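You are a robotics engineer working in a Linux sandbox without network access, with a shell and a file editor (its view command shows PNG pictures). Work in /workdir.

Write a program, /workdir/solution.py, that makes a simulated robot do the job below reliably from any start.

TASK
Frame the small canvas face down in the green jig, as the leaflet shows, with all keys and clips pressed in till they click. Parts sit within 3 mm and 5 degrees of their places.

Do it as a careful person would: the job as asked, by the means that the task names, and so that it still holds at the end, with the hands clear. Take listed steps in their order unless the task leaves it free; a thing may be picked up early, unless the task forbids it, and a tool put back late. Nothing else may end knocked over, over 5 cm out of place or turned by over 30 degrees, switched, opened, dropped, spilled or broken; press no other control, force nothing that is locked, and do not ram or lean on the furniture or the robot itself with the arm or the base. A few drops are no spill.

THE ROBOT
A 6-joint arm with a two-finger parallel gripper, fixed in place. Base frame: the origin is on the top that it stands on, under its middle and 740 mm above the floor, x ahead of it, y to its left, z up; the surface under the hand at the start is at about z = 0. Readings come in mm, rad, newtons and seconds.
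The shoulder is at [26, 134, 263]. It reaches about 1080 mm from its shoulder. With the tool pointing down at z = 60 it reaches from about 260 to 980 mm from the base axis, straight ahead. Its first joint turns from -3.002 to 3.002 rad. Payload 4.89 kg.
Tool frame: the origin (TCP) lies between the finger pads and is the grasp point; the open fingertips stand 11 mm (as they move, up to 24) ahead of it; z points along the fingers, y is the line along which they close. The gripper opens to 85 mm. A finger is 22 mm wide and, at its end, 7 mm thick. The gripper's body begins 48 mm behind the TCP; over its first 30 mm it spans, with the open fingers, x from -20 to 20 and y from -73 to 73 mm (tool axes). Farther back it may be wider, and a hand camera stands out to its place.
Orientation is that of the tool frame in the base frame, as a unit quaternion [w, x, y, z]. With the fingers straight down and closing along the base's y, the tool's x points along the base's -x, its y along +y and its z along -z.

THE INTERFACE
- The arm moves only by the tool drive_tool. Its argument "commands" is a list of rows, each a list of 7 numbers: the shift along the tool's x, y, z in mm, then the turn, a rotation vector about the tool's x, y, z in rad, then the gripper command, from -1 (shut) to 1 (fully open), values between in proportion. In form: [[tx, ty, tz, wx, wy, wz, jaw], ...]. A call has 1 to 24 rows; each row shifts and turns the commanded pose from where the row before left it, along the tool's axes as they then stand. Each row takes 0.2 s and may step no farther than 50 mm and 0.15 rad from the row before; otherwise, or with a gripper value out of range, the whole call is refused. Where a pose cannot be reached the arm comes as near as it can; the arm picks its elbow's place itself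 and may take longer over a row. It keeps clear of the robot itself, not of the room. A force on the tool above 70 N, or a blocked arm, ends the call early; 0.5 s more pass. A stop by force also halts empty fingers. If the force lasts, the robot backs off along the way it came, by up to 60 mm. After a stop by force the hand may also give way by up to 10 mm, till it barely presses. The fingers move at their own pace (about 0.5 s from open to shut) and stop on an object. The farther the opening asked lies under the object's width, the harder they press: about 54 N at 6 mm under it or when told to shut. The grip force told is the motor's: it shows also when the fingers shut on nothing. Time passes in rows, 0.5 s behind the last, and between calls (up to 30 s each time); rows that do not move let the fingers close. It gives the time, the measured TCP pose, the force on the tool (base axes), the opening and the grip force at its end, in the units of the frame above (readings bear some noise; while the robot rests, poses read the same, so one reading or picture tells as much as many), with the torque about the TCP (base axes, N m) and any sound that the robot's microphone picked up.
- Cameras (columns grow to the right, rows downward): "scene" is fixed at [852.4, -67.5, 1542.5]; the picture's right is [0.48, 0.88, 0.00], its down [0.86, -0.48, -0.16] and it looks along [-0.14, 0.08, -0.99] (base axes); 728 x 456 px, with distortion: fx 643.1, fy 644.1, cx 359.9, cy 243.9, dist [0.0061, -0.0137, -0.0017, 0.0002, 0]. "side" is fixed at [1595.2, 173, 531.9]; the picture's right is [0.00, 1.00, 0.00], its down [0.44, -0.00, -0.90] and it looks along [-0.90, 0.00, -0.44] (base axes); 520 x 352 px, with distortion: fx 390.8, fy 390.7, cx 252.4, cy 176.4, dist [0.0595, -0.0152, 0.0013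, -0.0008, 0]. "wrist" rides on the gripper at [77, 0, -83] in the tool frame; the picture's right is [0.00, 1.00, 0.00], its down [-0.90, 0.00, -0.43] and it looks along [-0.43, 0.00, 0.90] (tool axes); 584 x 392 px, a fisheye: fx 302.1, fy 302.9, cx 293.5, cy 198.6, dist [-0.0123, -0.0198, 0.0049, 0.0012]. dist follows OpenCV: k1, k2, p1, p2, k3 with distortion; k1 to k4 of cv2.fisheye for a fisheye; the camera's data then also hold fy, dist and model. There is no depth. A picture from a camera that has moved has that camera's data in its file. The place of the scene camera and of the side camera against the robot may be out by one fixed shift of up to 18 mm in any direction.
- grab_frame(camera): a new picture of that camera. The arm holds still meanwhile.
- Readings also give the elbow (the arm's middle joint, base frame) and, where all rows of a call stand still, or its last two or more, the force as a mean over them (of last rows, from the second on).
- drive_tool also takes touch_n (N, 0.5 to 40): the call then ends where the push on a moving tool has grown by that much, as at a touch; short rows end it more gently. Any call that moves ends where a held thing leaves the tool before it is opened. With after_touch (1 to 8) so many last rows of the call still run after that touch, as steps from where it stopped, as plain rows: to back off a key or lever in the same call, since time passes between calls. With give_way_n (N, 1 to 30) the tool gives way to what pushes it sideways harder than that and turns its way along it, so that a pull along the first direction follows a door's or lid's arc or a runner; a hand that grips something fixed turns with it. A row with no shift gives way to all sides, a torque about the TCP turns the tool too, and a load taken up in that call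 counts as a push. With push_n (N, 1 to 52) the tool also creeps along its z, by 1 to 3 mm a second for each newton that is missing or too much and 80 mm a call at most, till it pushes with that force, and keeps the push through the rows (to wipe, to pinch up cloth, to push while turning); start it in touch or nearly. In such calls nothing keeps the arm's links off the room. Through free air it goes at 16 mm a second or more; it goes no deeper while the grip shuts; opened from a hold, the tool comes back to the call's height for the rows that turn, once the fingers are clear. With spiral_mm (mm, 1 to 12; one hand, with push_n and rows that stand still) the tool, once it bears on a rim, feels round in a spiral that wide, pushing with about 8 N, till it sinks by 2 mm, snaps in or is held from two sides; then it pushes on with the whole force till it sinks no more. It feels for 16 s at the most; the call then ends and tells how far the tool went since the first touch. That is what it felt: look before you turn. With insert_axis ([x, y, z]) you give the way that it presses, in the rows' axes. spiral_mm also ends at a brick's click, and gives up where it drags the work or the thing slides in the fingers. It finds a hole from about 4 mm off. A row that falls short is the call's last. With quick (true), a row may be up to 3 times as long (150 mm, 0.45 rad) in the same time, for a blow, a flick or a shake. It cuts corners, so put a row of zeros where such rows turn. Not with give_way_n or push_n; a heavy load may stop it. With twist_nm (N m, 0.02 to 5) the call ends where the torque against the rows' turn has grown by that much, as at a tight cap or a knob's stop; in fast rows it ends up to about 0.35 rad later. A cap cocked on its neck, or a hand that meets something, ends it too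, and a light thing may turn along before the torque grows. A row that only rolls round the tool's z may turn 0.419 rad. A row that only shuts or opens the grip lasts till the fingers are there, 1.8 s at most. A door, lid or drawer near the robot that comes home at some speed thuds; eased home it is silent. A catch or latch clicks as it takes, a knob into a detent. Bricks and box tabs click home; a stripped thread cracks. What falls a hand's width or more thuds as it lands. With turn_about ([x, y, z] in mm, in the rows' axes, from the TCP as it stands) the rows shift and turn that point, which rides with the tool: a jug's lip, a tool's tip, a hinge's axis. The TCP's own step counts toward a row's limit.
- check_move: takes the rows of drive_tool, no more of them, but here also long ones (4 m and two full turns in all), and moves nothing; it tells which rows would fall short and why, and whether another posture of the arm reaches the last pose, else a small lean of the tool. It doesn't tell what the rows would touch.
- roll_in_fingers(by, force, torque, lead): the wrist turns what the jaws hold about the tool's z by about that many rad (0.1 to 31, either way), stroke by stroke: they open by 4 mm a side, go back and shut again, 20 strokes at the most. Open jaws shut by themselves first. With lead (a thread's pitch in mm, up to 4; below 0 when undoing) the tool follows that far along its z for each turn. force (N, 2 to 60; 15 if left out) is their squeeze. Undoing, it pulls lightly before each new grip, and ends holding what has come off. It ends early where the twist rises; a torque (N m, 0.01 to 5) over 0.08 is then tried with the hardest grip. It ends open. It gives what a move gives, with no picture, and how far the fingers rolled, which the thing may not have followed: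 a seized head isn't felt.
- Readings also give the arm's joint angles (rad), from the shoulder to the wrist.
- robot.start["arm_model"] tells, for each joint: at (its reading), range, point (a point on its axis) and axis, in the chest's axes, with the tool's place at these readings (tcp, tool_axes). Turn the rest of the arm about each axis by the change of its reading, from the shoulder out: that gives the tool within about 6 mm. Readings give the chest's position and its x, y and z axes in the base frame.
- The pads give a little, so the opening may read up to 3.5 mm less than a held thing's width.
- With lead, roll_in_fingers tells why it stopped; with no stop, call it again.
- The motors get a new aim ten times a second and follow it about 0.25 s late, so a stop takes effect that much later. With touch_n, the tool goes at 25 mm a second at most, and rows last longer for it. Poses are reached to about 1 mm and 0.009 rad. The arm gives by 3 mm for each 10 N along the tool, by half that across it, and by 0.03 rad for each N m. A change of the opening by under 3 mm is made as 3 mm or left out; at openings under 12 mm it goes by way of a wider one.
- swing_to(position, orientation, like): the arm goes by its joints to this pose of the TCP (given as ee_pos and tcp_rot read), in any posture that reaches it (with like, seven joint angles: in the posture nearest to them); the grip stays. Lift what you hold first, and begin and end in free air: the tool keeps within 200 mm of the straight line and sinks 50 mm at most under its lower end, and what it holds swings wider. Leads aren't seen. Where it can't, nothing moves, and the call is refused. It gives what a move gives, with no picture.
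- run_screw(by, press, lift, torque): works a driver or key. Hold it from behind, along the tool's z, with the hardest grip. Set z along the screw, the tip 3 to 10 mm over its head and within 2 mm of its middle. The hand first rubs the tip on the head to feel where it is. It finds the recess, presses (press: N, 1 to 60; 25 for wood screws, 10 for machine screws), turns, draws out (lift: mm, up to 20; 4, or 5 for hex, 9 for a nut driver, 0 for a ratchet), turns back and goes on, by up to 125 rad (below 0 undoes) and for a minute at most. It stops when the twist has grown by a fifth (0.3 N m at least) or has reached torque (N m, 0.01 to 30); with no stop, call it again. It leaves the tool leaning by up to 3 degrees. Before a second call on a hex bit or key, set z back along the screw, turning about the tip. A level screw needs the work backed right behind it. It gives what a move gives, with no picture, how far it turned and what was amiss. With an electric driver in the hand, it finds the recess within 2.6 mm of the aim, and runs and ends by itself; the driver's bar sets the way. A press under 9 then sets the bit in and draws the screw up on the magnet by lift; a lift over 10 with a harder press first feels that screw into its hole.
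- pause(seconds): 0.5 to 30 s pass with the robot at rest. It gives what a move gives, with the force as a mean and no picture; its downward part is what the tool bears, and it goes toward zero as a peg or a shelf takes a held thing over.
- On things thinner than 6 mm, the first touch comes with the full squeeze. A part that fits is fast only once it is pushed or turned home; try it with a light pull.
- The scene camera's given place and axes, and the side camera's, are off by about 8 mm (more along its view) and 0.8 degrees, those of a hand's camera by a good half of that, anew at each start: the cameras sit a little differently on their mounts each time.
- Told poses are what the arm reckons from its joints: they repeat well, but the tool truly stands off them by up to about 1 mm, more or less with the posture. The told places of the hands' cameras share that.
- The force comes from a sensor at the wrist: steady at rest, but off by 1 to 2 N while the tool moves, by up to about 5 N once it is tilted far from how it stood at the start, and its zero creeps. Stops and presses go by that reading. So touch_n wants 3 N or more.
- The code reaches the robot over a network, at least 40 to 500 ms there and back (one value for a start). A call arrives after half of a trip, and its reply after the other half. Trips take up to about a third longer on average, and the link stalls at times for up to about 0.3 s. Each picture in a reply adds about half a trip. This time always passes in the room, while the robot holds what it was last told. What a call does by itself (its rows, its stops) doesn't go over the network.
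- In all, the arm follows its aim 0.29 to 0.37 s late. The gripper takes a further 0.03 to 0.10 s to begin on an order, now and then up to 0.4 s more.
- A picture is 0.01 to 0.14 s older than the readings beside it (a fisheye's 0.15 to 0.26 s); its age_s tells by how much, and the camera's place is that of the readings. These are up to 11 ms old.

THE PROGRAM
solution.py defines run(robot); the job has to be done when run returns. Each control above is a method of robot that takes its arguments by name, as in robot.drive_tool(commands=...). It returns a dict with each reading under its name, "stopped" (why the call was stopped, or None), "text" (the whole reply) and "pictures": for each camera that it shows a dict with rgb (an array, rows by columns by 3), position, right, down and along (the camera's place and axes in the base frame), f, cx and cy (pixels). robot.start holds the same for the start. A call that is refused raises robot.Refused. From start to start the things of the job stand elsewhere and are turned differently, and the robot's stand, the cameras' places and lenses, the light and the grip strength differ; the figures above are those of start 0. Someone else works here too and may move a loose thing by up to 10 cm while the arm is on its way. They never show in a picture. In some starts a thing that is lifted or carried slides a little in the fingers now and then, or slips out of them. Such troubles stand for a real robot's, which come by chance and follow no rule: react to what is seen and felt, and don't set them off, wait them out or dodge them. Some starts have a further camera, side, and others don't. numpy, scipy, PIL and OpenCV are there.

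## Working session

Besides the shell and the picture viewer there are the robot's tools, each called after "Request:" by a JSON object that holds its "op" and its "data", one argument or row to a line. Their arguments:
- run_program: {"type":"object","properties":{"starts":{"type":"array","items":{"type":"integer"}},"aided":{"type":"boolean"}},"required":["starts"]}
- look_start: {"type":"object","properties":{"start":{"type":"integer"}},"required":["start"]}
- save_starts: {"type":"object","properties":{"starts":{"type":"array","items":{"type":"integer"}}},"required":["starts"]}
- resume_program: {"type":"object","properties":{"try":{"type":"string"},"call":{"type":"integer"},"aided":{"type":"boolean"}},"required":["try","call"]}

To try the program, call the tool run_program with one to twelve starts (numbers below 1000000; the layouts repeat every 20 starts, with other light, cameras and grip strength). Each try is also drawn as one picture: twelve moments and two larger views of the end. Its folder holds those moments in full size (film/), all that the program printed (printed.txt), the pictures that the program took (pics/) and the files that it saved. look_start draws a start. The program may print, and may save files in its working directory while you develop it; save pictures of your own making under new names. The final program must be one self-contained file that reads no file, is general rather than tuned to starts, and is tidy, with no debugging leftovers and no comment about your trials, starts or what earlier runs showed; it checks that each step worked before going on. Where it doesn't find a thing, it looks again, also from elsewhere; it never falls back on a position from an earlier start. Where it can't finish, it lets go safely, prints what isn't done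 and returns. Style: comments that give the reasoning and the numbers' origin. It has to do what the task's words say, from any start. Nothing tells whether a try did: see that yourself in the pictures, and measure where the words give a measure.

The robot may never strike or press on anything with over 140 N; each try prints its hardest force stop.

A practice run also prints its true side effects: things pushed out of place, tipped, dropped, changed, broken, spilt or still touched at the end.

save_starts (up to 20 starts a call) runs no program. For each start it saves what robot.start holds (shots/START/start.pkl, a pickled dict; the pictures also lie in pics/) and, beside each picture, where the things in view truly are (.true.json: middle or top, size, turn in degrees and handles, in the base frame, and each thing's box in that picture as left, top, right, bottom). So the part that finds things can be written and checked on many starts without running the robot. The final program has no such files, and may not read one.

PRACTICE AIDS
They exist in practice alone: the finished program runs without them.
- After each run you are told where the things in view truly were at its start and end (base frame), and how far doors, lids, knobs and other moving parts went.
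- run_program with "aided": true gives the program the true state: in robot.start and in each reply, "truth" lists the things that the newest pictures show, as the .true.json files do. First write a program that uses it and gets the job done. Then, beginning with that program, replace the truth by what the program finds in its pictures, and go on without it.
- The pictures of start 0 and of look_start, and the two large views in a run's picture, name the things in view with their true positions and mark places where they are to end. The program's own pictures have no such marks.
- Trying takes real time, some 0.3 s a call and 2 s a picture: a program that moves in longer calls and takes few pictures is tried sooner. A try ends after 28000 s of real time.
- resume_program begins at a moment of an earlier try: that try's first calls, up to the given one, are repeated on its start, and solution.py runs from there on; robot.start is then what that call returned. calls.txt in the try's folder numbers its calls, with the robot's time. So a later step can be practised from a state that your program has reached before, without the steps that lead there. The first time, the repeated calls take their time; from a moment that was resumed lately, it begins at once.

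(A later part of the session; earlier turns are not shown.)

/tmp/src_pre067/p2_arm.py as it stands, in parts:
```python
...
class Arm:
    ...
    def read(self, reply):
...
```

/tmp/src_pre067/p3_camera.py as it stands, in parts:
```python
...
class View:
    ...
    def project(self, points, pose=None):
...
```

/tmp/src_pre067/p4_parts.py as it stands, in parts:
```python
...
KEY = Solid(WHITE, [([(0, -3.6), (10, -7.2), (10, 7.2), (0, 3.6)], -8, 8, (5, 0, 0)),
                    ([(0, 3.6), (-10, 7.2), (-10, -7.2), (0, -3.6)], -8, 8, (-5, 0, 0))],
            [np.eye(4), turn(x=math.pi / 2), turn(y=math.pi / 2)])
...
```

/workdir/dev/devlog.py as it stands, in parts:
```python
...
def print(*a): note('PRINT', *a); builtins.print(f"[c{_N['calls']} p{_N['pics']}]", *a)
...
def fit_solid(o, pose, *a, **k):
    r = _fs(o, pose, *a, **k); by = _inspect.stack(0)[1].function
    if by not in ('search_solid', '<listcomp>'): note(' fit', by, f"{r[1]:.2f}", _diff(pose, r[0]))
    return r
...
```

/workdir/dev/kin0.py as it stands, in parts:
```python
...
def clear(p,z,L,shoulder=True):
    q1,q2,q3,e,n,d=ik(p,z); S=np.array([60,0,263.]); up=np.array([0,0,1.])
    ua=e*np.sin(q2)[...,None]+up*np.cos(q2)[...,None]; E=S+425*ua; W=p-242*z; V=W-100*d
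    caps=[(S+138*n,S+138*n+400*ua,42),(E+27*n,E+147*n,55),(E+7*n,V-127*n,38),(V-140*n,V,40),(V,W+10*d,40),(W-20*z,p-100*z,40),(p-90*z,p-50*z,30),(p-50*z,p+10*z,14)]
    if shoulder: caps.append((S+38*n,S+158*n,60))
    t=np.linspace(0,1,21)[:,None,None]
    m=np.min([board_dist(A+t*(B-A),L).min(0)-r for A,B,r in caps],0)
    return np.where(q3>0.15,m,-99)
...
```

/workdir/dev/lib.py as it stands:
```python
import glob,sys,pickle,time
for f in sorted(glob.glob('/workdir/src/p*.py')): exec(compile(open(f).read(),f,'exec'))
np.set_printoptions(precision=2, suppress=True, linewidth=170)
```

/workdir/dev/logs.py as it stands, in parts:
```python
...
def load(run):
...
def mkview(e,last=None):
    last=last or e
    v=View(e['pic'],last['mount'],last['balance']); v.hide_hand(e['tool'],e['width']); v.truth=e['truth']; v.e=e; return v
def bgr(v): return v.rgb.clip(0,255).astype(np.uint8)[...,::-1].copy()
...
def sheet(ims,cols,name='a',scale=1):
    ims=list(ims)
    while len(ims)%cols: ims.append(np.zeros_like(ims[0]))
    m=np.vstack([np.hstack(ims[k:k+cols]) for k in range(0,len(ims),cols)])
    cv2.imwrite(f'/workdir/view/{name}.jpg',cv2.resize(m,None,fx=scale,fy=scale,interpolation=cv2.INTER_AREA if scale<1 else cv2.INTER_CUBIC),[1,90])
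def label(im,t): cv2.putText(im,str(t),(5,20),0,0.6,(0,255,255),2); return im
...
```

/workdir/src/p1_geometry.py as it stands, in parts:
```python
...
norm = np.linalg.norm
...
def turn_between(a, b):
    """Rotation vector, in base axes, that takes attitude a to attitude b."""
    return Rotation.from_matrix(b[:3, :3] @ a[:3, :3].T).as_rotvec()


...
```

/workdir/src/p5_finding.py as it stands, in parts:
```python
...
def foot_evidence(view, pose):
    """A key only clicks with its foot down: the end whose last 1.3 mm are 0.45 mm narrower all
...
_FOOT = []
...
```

Request:
{"op": "run_program", "data": {
  "starts": [84,79,3,6,9,12],
  "aided": true
}}

```text
start 84: the program crashed; ended at 338 s after 199 calls; force stops 0; side effects: none; picture: runs/068_start84/film.png
truly, at the start (base frame, mm): long frame moulding middle [397.0, 0.0, 12.0], turned 134.0 degrees; short frame moulding middle [295.0, -144.0, 12.0], turned 133.0 degrees; long frame moulding middle [348.0, -76.0, 12.0], turned -41.0 degrees; short frame moulding middle [278.0, -290.0, 12.0], turned -32.0 degrees; small canvas middle [917.0, 339.0, 9.0], turned -145.0 degrees; dovetail key middle [653.0, 364.0, 8.0], turned -10.0 degrees; canvas clip middle [501.0, 469.0, 7.0], turned 49.0 degrees; dovetail key middle [842.0, 476.0, 8.0], turned -50.0 degrees; canvas clip middle [707.0, 644.0, 7.0], turned -109.0 degrees; dovetail key middle [888.0, 545.0, 8.0], turned 97.0 degrees; canvas clip middle [811.0, 193.0, 7.0], turned 69.0 degrees; dovetail key middle [505.0, 575.0, 8.0], turned 30.0 degrees; canvas clip middle [765.0, 409.0, 7.0], turned -133.0 degrees; leaflet middle [297.0, 297.0, 133.0], turned 41.0 degrees; clip holder middle [728.0, 488.0, 8.0], turned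 45.0 degrees
truly, at the end (base frame, mm): 
-1 False [653. 364.   8.] (0, 8.0) -0.11/65 -0.08/82
-1 False [596. 508.   7.] (90, 7.0) -0.11/-85 0.85/-84
-1 False [555. 405.   7.] (90, 7.0) -0.08/-102 0.21/-71
Traceback (most recent call last):
  File "solution.py", line 2631, in run
    builtins.print(sign, r, key.point.round(), truth(key), *seen)
                                               ~~~~~^^^^^
  File "solution.py", line 2620, in truth
    t = min((t for t in f.truth if 'key' in t['name']), key=lambda t: norm(t['centre'] - key.point)); return t['tilt'], t['centre'][2]
ValueError: min() iterable argument is empty

start 79: the program ran to its end; ended at 427 s after 265 calls; force stops 0; side effects: none; picture: runs/068_start79/film.png
truly, at the start (base frame, mm): long frame moulding middle [439.0, -44.0, 12.0], turned 138.0 degrees; short frame moulding middle [263.0, -116.0, 12.0], turned 135.0 degrees; long frame moulding middle [339.0, -94.0, 12.0], turned -47.0 degrees; short frame moulding middle [237.0, -251.0, 12.0], turned -31.0 degrees; small canvas middle [934.0, 397.0, 9.0], turned 59.0 degrees; dovetail key middle [517.0, 382.0, 8.0], turned -85.0 degrees; canvas clip middle [514.0, 565.0, 7.0], turned 9.0 degrees; dovetail key middle [677.0, 317.0, 8.0], turned -49.0 degrees; canvas clip middle [713.0, 379.0, 7.0], turned -111.0 degrees; dovetail key middle [588.0, 640.0, 8.0], turned 0.0 degrees; canvas clip middle [652.0, 638.0, 7.0], turned -43.0 degrees; dovetail key middle [832.0, 256.0, 8.0], turned -43.0 degrees; canvas clip middle [795.0, 225.0, 7.0], turned 11.0 degrees; leaflet middle [301.0, 406.0, 133.0], turned 45.0 degrees; clip holder middle [693.0, 523.0, 8.0], turned 45.0 degrees
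truly, at the end (base frame, mm): long frame moulding middle [439.0, -44.0, 12.0], turned 138.0 degrees; short frame moulding middle [263.0, -116.0, 12.0], turned 135.0 degrees; long frame moulding middle [339.0, -94.0, 12.0], turned -47.0 degrees; short frame moulding middle [237.0, -251.0, 12.0], turned -31.0 degrees; small canvas middle [934.0, 397.0, 9.0], turned 59.0 degrees; dovetail key middle [477.0, 343.0, 8.0], turned -84.0 degrees; canvas clip middle [514.0, 565.0, 7.0], turned 9.0 degrees; dovetail key middle [677.0, 317.0, 8.0], turned -49.0 degrees; canvas clip middle [713.0, 379.0, 7.0], turned -111.0 degrees; dovetail key middle [588.0, 640.0, 8.0], turned 0.0 degrees; canvas clip middle [652.0, 638.0, 7.0], turned -43.0 degrees; dovetail key middle [832.0, 256.0, 8.0], turned -43.0 degrees; canvas clip middle [795.0, 225.0, 7.0], turned 11.0 degrees; leaflet middle [301.0, 406.0, 133.0], turned 45.0 degrees; clip holder middle [693.0, 523.0, 8.0], turned 45.0 degrees
-1 False [517. 382.   8.] (0, 8.0) -0.03/44 0.05/68 0.04/49
-1 False [477. 342.   7.] (90, 7.0) 0.88/-83 0.07/-53
-1 True [477. 342.   8.] (180, 8.0) 1.06/57 1.24/83
1 False [477. 342.   8.] (180, 8.0) 1.02/56 0.44/74 0.14/38 0.52/68
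1 False [477. 342.   7.] (90, 7.0) 0.05/-81 0.66/-54
1 True [476. 343.   8.] (0, 8.0) 0.00/51 0.05/75 -0.07/42
cpu 33.233472091

start 3: the program ran to its end; ended at 548 s after 318 calls; force stops 0; side effects: none; picture: runs/068_start3/film.png
truly, at the start (base frame, mm): long frame moulding middle [409.0, -15.0, 12.0], turned 137.0 degrees; short frame moulding middle [318.0, -176.0, 12.0], turned 132.0 degrees; long frame moulding middle [323.0, -67.0, 12.0], turned -49.0 degrees; short frame moulding middle [231.0, -244.0, 12.0], turned -58.0 degrees; small canvas middle [865.0, 347.0, 9.0], turned 44.0 degrees; dovetail key middle [492.0, 309.0, 8.0], turned 71.0 degrees; canvas clip middle [455.0, 497.0, 7.0], turned 23.0 degrees; dovetail key middle [551.0, 406.0, 8.0], turned -131.0 degrees; canvas clip middle [796.0, 489.0, 7.0], turned -42.0 degrees; dovetail key middle [684.0, 315.0, 8.0], turned 42.0 degrees; canvas clip middle [612.0, 654.0, 7.0], turned 99.0 degrees; dovetail key middle [837.0, 634.0, 8.0], turned -113.0 degrees; canvas clip middle [927.0, 541.0, 7.0], turned -34.0 degrees; leaflet middle [297.0, 334.0, 133.0], turned 48.0 degrees; proof sheet middle [0.0, 707.0, 160.0], its own corners [[179.0, 738.0, 160.0], [31.0, 886.0, 160.0], [-179.0, 676.0, 160.0], [-31.0, 528.0, 160.0]], 100% lying open
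truly, at the end (base frame, mm): long frame moulding middle [409.0, -15.0, 12.0], turned 137.0 degrees; short frame moulding middle [318.0, -176.0, 12.0], turned 132.0 degrees; long frame moulding middle [323.0, -67.0, 12.0], turned -49.0 degrees; short frame moulding middle [231.0, -244.0, 12.0], turned -58.0 degrees; small canvas middle [865.0, 347.0, 9.0], turned 44.0 degrees; dovetail key middle [492.0, 309.0, 8.0], turned 71.0 degrees; canvas clip middle [455.0, 497.0, 7.0], turned 23.0 degrees; dovetail key middle [551.0, 406.0, 8.0], turned -131.0 degrees; canvas clip middle [796.0, 489.0, 7.0], turned -42.0 degrees; dovetail key middle [551.0, 464.0, 8.0], turned 161.0 degrees; canvas clip middle [612.0, 654.0, 7.0], turned 99.0 degrees; dovetail key middle [837.0, 634.0, 8.0], turned -113.0 degrees; canvas clip middle [927.0, 541.0, 7.0], turned -34.0 degrees; clip holder middle [693.0, 523.0, 8.0], turned 45.0 degrees; leaflet middle [297.0, 334.0, 133.0], turned 48.0 degrees
-1 False [684. 316.   8.] (0, 8.0) -0.03/63 0.01/111
-1 False [549. 466.   7.] (90, 7.0) 0.57/-73 0.18/-87
-1 True [549. 467.   8.] (180, 8.0) 4.27/-46 0.94/72 -0.31/80 0.54/31
1 False [550. 466.   8.] (180, 8.0) 0.28/80 0.77/73 0.08/95 0.55/42
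1 False [548. 527.   7.] (90, 7.0) 0.03/-74 0.64/-81
1 False [548. 470.   7.] (90, 7.0) -0.09/-57 0.53/-106
1 True [551. 464.   8.] (0, 8.0) -0.07/81 -0.05/60
cpu 42.549159926

start 6: the program crashed; ended at 251 s after 154 calls; force stops 0; side effects: none; picture: runs/068_start6/film.png
truly, at the start (base frame, mm): long frame moulding middle [292.0, 162.0, 12.0], turned -178.0 degrees; short frame moulding middle [379.0, 12.0, 12.0], turned -179.0 degrees; long frame moulding middle [339.0, 84.0, 12.0], turned -4.0 degrees; short frame moulding middle [389.0, -88.0, 12.0], turned 17.0 degrees; small canvas middle [430.0, 815.0, 9.0], turned -66.0 degrees; dovetail key middle [512.0, 633.0, 8.0], turned -28.0 degrees; canvas clip middle [434.0, 635.0, 7.0], turned -68.0 degrees; dovetail key middle [331.0, 621.0, 8.0], turned 121.0 degrees; canvas clip middle [237.0, 875.0, 7.0], turned -157.0 degrees; dovetail key middle [20.0, 736.0, 8.0], turned 114.0 degrees; canvas clip middle [141.0, 499.0, 7.0], turned 57.0 degrees; dovetail key middle [241.0, 665.0, 8.0], turned -160.0 degrees; canvas clip middle [267.0, 721.0, 7.0], turned -75.0 degrees
truly, at the end (base frame, mm): 
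-1 False [511. 632.   8.] (0, 8.0) 0.03/92 0.06/45 0.10/66
-1 False [505. 639.   7.] (90, 7.0) 0.78/-51 0.00/-86
Traceback (most recent call last):
  File "solution.py", line 2631, in run
    builtins.print(sign, r, key.point.round(), truth(key), *seen)
                                               ~~~~~^^^^^
  File "solution.py", line 2620, in truth
    t = min((t for t in f.truth if 'key' in t['name']), key=lambda t: norm(t['centre'] - key.point)); return t['tilt'], t['centre'][2]
ValueError: min() iterable argument is empty

start 9: the program crashed; ended at 149 s after 100 calls; force stops 2, the hardest at 83 N; side effects: frame side0 is still touched; frame key2 is still touched; picture: runs/068_start9/film.png
truly, at the start (base frame, mm): long frame moulding middle [323.0, 272.0, 12.0], turned -10.0 degrees; short frame moulding middle [352.0, 109.0, 12.0], turned 180.0 degrees; long frame moulding middle [377.0, 184.0, 12.0], turned 2.0 degrees; short frame moulding middle [393.0, 43.0, 12.0], turned 4.0 degrees; small canvas middle [465.0, 872.0, 9.0], turned -89.0 degrees; dovetail key middle [291.0, 965.0, 8.0], turned 119.0 degrees; canvas clip middle [176.0, 461.0, 7.0], turned 30.0 degrees; dovetail key middle [234.0, 748.0, 8.0], turned 12.0 degrees; canvas clip middle [-17.0, 777.0, 7.0], turned 113.0 degrees; dovetail key middle [290.0, 804.0, 8.0], turned 73.0 degrees; canvas clip middle [71.0, 694.0, 7.0], turned 67.0 degrees; dovetail key middle [277.0, 900.0, 8.0], turned -75.0 degrees; canvas clip middle [98.0, 755.0, 7.0], turned -10.0 degrees; leaflet middle [8.0, 430.0, 133.0], turned 97.0 degrees
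truly, at the end (base frame, mm): long frame moulding middle [323.0, 273.0, 12.0], turned -9.0 degrees; short frame moulding middle [352.0, 109.0, 12.0], turned 180.0 degrees; long frame moulding middle [377.0, 184.0, 12.0], turned 2.0 degrees; short frame moulding middle [393.0, 43.0, 12.0], turned 4.0 degrees; small canvas middle [465.0, 872.0, 9.0], turned -89.0 degrees; dovetail key middle [291.0, 965.0, 8.0], turned 119.0 degrees; canvas clip middle [176.0, 461.0, 7.0], turned 30.0 degrees; dovetail key middle [234.0, 748.0, 8.0], turned 12.0 degrees; canvas clip middle [-17.0, 777.0, 7.0], turned 113.0 degrees; dovetail key middle [325.0, 261.0, 32.0], turned -17.0 degrees; canvas clip middle [71.0, 694.0, 7.0], turned 67.0 degrees; dovetail key middle [277.0, 900.0, 8.0], turned -75.0 degrees; canvas clip middle [98.0, 755.0, 7.0], turned -10.0 degrees; leaflet middle [8.0, 430.0, 133.0], turned 97.0 degrees
 @ self.grasp)
    ~~~~~~~~~~~~~~~^^^^^^^^^^^^^^^^^^^
  File "solution.py", line 324, in settle
    self.move(moved(turn(*gain * twist) @ self.aim, self.aim[:3, 3] + gain * miss), step, 0.06)
    ~~~~~~~~~^^^^^^^^^^^^^^^^^^^^^^^^^^^^^^^^^^^^^^^^^^^^^^^^^^^^^^^^^^^^^^^^^^^^^^^^^^^^^^^^^^
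  File "solution.py", line 303, in move
    return self.follow(line(self.aim, pose, step, angle), **guard)
           ~~~~~~~~~~~^^^^^^^^^^^^^^^^^^^^^^^^^^^^^^^^^^^^^^^^^^^^
  File "solution.py", line 299, in follow
    raise Failed(self.stopped.split(".")[0] or "the arm fell short")
<run_path>.Failed: stopped in row 1: the force on the tool passed its limit at 72 N (the readings are from after the stop); the commanded pose is now the measured one

During handling of the above exception, another exception occurred:

Traceback (most recent call last):
  File "solution.py", line 2637, in run
    print(str(e)[:60]); f.recover(str(e))
                        ~~~~~~~~~^^^^^^^^
  File "solution.py", line 2585, in traced
    try: r = f(self, *a, **k)
             ~^^^^^^^^^^^^^^^
  File "solution.py", line 1987, in recover
    self.put_back()
    ~~~~~~~~~~~~~^^
  File "solution.py", line 1996, in put_back
    return self.set_down(goal)
           ~~~~~~~~~~~~~^^^^^^
  File "solution.py", line 2585, in traced
    try: r = f(self, *a, **k)
             ~^^^^^^^^^^^^^^^
  File "solution.py", line 1956, in set_down
    self.poise(raised(goal, 14))
    ~~~~~~~~~~^^^^^^^^^^^^^^^^^^
  File "solution.py", line 1940, in poise
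    self.arm.settle(pose @ self.grasp)
    ~~~~~~~~~~~~~~~^^^^^^^^^^^^^^^^^^^
  File "solution.py", line 324, in settle
    self.move(moved(turn(*gain * twist) @ self.aim, self.aim[:3, 3] + gain * miss), step, 0.06)
    ~~~~~~~~~^^^^^^^^^^^^^^^^^^^^^^^^^^^^^^^^^^^^^^^^^^^^^^^^^^^^^^^^^^^^^^^^^^^^^^^^^^^^^^^^^^
  File "solution.py", line 303, in move
    return self.follow(line(self.aim, pose, step, angle), **guard)
           ~~~~~~~~~~~^^^^^^^^^^^^^^^^^^^^^^^^^^^^^^^^^^^^^^^^^^^^
  File "solution.py", line 299, in follow
    raise Failed(self.stopped.split(".")[0] or "the arm fell short")
<run_path>.Failed: stopped in row 1: the force on the tool passed its limit at 83 N (the readings are from after the stop); the commanded pose is now the measured one

start 12: the program crashed; ended at 213 s after 148 calls; force stops 2, the hardest at 74 N; side effects: frame side0 is still touched; frame key3 is still touched; picture: runs/068_start12/film.png
truly, at the start (base frame, mm): long frame moulding middle [350.0, 160.0, 12.0], turned 179.0 degrees; short frame moulding middle [391.0, 12.0, 12.0], turned -179.0 degrees; long frame moulding middle [321.0, 94.0, 12.0], turned 2.0 degrees; short frame moulding middle [418.0, -68.0, 12.0], turned -1.0 degrees; small canvas middle [426.0, 749.0, 9.0], turned 90.0 degrees; dovetail key middle [275.0, 779.0, 8.0], turned -113.0 degrees; canvas clip middle [127.0, 443.0, 7.0], turned 154.0 degrees; dovetail key middle [267.0, 670.0, 8.0], turned -61.0 degrees; canvas clip middle [58.0, 892.0, 7.0], turned 76.0 degrees; dovetail key middle [93.0, 716.0, 8.0], turned 96.0 degrees; canvas clip middle [267.0, 586.0, 9.0], turned 70.0 degrees; dovetail key middle [121.0, 561.0, 8.0], turned -150.0 degrees; canvas clip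 middle [27.0, 685.0, 7.0], turned 128.0 degrees; leaflet middle [-14.0, 410.0, 133.0], turned 91.0 degrees; clip holder middle [170.0, 760.0, 8.0], turned 90.0 degrees
truly, at the end (base frame, mm): long frame moulding middle [350.0, 160.0, 12.0], turned 179.0 degrees; short frame moulding middle [391.0, 12.0, 12.0], turned -179.0 degrees; long frame moulding middle [321.0, 94.0, 12.0], turned 2.0 degrees; short frame moulding middle [418.0, -68.0, 12.0], turned -1.0 degrees; small canvas middle [426.0, 749.0, 9.0], turned 90.0 degrees; dovetail key middle [275.0, 779.0, 8.0], turned -113.0 degrees; canvas clip middle [127.0, 443.0, 7.0], turned 154.0 degrees; dovetail key middle [267.0, 670.0, 8.0], turned -61.0 degrees; canvas clip middle [58.0, 892.0, 7.0], turned 76.0 degrees; dovetail key middle [93.0, 716.0, 8.0], turned 96.0 degrees; canvas clip middle [267.0, 586.0, 9.0], turned 70.0 degrees; dovetail key middle [405.0, 160.0, 31.0], turned 75.0 degrees; canvas clip middle [27.0, 685.0, 7.0], turned 128.0 degrees
 @ self.grasp)
    ~~~~~~~~~~~~~~~^^^^^^^^^^^^^^^^^^^
  File "solution.py", line 324, in settle
    self.move(moved(turn(*gain * twist) @ self.aim, self.aim[:3, 3] + gain * miss), step, 0.06)
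    ~~~~~~~~~^^^^^^^^^^^^^^^^^^^^^^^^^^^^^^^^^^^^^^^^^^^^^^^^^^^^^^^^^^^^^^^^^^^^^^^^^^^^^^^^^^
  File "solution.py", line 303, in move
    return self.follow(line(self.aim, pose, step, angle), **guard)
           ~~~~~~~~~~~^^^^^^^^^^^^^^^^^^^^^^^^^^^^^^^^^^^^^^^^^^^^
  File "solution.py", line 299, in follow
    raise Failed(self.stopped.split(".")[0] or "the arm fell short")
<run_path>.Failed: stopped in row 1: the force on the tool passed its limit at 71 N (the readings are from after the stop); the commanded pose is now the measured one

During handling of the above exception, another exception occurred:

Traceback (most recent call last):
  File "solution.py", line 2637, in run
    print(str(e)[:60]); f.recover(str(e))
                        ~~~~~~~~~^^^^^^^^
  File "solution.py", line 2585, in traced
    try: r = f(self, *a, **k)
             ~^^^^^^^^^^^^^^^
  File "solution.py", line 1987, in recover
    self.put_back()
    ~~~~~~~~~~~~~^^
  File "solution.py", line 1996, in put_back
    return self.set_down(goal)
           ~~~~~~~~~~~~~^^^^^^
  File "solution.py", line 2585, in traced
    try: r = f(self, *a, **k)
             ~^^^^^^^^^^^^^^^
  File "solution.py", line 1956, in set_down
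    self.poise(raised(goal, 14))
    ~~~~~~~~~~^^^^^^^^^^^^^^^^^^
  File "solution.py", line 1940, in poise
    self.arm.settle(pose @ self.grasp)
    ~~~~~~~~~~~~~~~^^^^^^^^^^^^^^^^^^^
  File "solution.py", line 324, in settle
    self.move(moved(turn(*gain * twist) @ self.aim, self.aim[:3, 3] + gain * miss), step, 0.06)
    ~~~~~~~~~^^^^^^^^^^^^^^^^^^^^^^^^^^^^^^^^^^^^^^^^^^^^^^^^^^^^^^^^^^^^^^^^^^^^^^^^^^^^^^^^^^
  File "solution.py", line 303, in move
    return self.follow(line(self.aim, pose, step, angle), **guard)
           ~~~~~~~~~~~^^^^^^^^^^^^^^^^^^^^^^^^^^^^^^^^^^^^^^^^^^^^
  File "solution.py", line 299, in follow
    raise Failed(self.stopped.split(".")[0] or "the arm fell short")
<run_path>.Failed: stopped in row 1: the force on the tool passed its limit at 74 N (the readings are from after the stop); the commanded pose is now the measured one
```

```bash
cd /workdir; export OMP_NUM_THREADS=1; cat > /tmp/k7.py <<'E'
exec(open('/workdir/dev/logs.py').read().split("if __name__")[0])
import glob
ims=[]
for run in sys.argv[1:]:
    L=load(run); tilt=0
    for i,e in enumerate(L):
        t=[t for t in e['things'] if t[0]=='key' and not t[2]]
        if not t: continue
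        t=min(t,key=lambda t:norm(t[1][:3,3]-e['tool'][:3,3]))
        for x in e['truth'] or []:
            if 'key' in x['name'] and norm(x['centre']-t[1][:3,3])<10: tilt=x['tilt']
        if 'stands_on_foot' not in e['by'] or tilt!=180: continue
        v=mkview(e)
        _FOOT.clear(); foot_evidence(v,t[1]); pose,m=fit_solid(KEY,t[1],[v],(1.5,1.5,0,0,0,0.1),3); foot_evidence(v,pose)
        if len(_FOOT)<2: print(run,i,'none'); continue
        print(run,i,*[f"{x[0]:.2f} c{x[1]} th{x[2]}" for x in _FOOT],(pose[:3,3]-t[1][:3,3]).round(1),round(math.degrees(norm(turn_between(pose,t[1]))),1))
        P=pose[:3,3]; p=v.project(P); d=norm(P-v.pose[:3,3]); rr=int(16*302/d)
        ims.append(label(cv2.resize(cv2.getRectSubPix(bgr(v),(2*rr,2*rr),tuple(float(x) for x in p.round()+.5)),(300,300),interpolation=cv2.INTER_CUBIC),f"{run[-2:]} {i} {_FOOT[0][0]:.2f}"))
sheet(ims,5,'a')
E
python3 /tmp/k7.py 068_start79 068_start3 068_start84 068_start6
```

```text
068_start79 27 1.06 c57 th38 0.93 c53 th38 [0.2 0.3 0. ] 1.8
068_start79 28 1.24 c83 th38 1.17 c76 th38 [-0.6 -0.4  0. ] 0.7
068_start79 30 1.02 c56 th38 1.11 c59 th38 [0.5 0.2 0. ] 0.5
068_start79 31 0.44 c74 th38 0.49 c75 th38 [-0.4 -0.   0. ] 0.3
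068_start79 32 0.14 c38 th36 0.12 c39 th36 [ 0.3 -0.3  0. ] 1.2
068_start79 33 0.52 c68 th35 0.44 c65 th35 [-0.1  0.7  0. ] 0.9
068_start3 26 4.27 c-46 th33 0.71 c88 th32 [ 0.2 -1.8  0. ] 0.5
068_start3 27 0.94 c72 th42 0.72 c64 th42 [-0.4  0.1  0. ] 0.5
068_start3 28 -0.31 c80 th40 -0.31 c93 th40 [-0.2 -1.2  0. ] 0.5
068_start3 29 0.54 c31 th36 0.46 c46 th36 [ 1.2 -0.7  0. ] 0.6
068_start3 31 0.28 c80 th34 0.23 c81 th34 [-0.1 -0.3  0. ] 0.7
068_start3 32 0.77 c73 th43 0.53 c62 th42 [-0.9  1.2  0. ] 0.1
068_start3 33 0.08 c95 th40 0.05 c95 th40 [-0.7 -0.5  0. ] 1.1
068_start3 34 0.55 c42 th37 0.25 c37 th36 [0.9 0.2 0. ] 0.6
```

View /workdir/view/a.jpg

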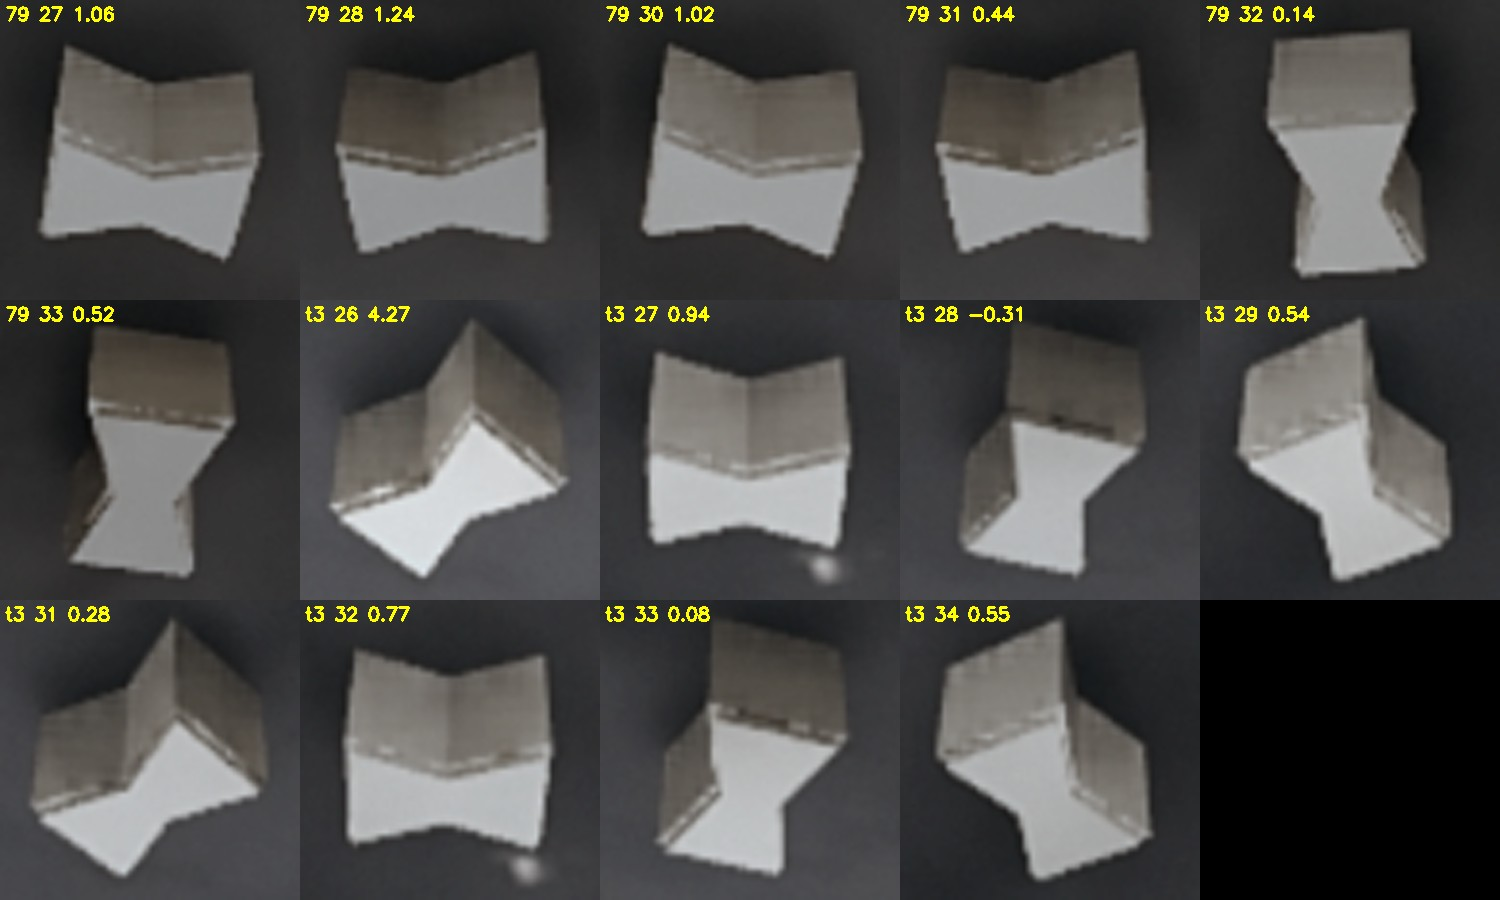

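```bash
cd /workdir; ls src dev; wc -l src/*; cat dev/build.sh; grep -n "_FOOT" -r src dev /tmp/x4.py /tmp/k7.py
```

```text
dev:
base.py
benchshow.py
build.sh
c0.npy
c1.npy
c5.npy
cache.py
calib0.py
cast.pkl
clipbench.py
clipfit0.py
clipset.py
col.py
crops.py
det.py
devlog.py
dims.py
dims2.py
edge.py
edge0.py
ex1.py
ex10.py
ex11.py
ex12.py
ex2.py
ex3.py
ex4.py
ex5.py
ex6.py
ex7.py
ex8.py
ex9.py
exlib.py
fake.py
fake2.py
fit5.py
jigs.pkl
kin0.py
largebench.py
lay.py
layouts.pkl
leafdbg.py
lib.py
logs.py
mk.py
mont.py
plan.py
raw.py
resume.py
sim.py
sinks.py
small0.py
t1.py
t2.py
t2.sh
t3.py
tr.sh
undist.py
why.py

src:
p1_geometry.py
p2_arm.py
p3_camera.py
p4_parts.py
p5_finding.py
p6_bench.py
p7_grasps.py
p8_handling.py
p9_job.py
   123 src/p1_geometry.py
   230 src/p2_arm.py
   179 src/p3_camera.py
   269 src/p4_parts.py
   339 src/p5_finding.py
   374 src/p6_bench.py
   124 src/p7_grasps.py
   489 src/p8_handling.py
   417 src/p9_job.py
  2544 total
#!/bin/bash
cd /workdir; if [ "$1" = final ]; then cat src/p*.py > solution.py; else cat src/p*.py dev/devlog.py $1 > solution.py; fi; python3 -m py_compile solution.py && echo built
src/p5_finding.py:298:    _FOOT.append((round(ledge / contrast, 2), round(contrast), round(math.degrees(math.atan2(sight[facing], sight[2]))), round(norm(sight)), facing, int(end)))
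src/p5_finding.py:302:_FOOT = []
dev/devlog.py:43:        if name == 'stands_on_foot' and _FOOT: note(' foot', r, [(float(x[0]), *x[1:]) for x in _FOOT]); _FOOT.clear()
/tmp/x4.py:12:            n = len(_FOOT); r = real(v, p); seen.extend(f'{x[0]:.2f}/{x[1]}' for x in _FOOT[n:]); return sign * r
/tmp/k7.py:14:        _FOOT.clear(); foot_evidence(v,t[1]); pose,m=fit_solid(KEY,t[1],[v],(1.5,1.5,0,0,0,0.1),3); foot_evidence(v,pose)
/tmp/k7.py:15:        if len(_FOOT)<2: print(run,i,'none'); continue
/tmp/k7.py:16:        print(run,i,*[f"{x[0]:.2f} c{x[1]} th{x[2]}" for x in _FOOT],(pose[:3,3]-t[1][:3,3]).round(1),round(math.degrees(norm(turn_between(pose,t[1]))),1))
/tmp/k7.py:18:        ims.append(label(cv2.resize(cv2.getRectSubPix(bgr(v),(2*rr,2*rr),tuple(float(x) for x in p.round()+.5)),(300,300),interpolation=cv2.INTER_CUBIC),f"{run[-2:]} {i} {_FOOT[0][0]:.2f}"))
```

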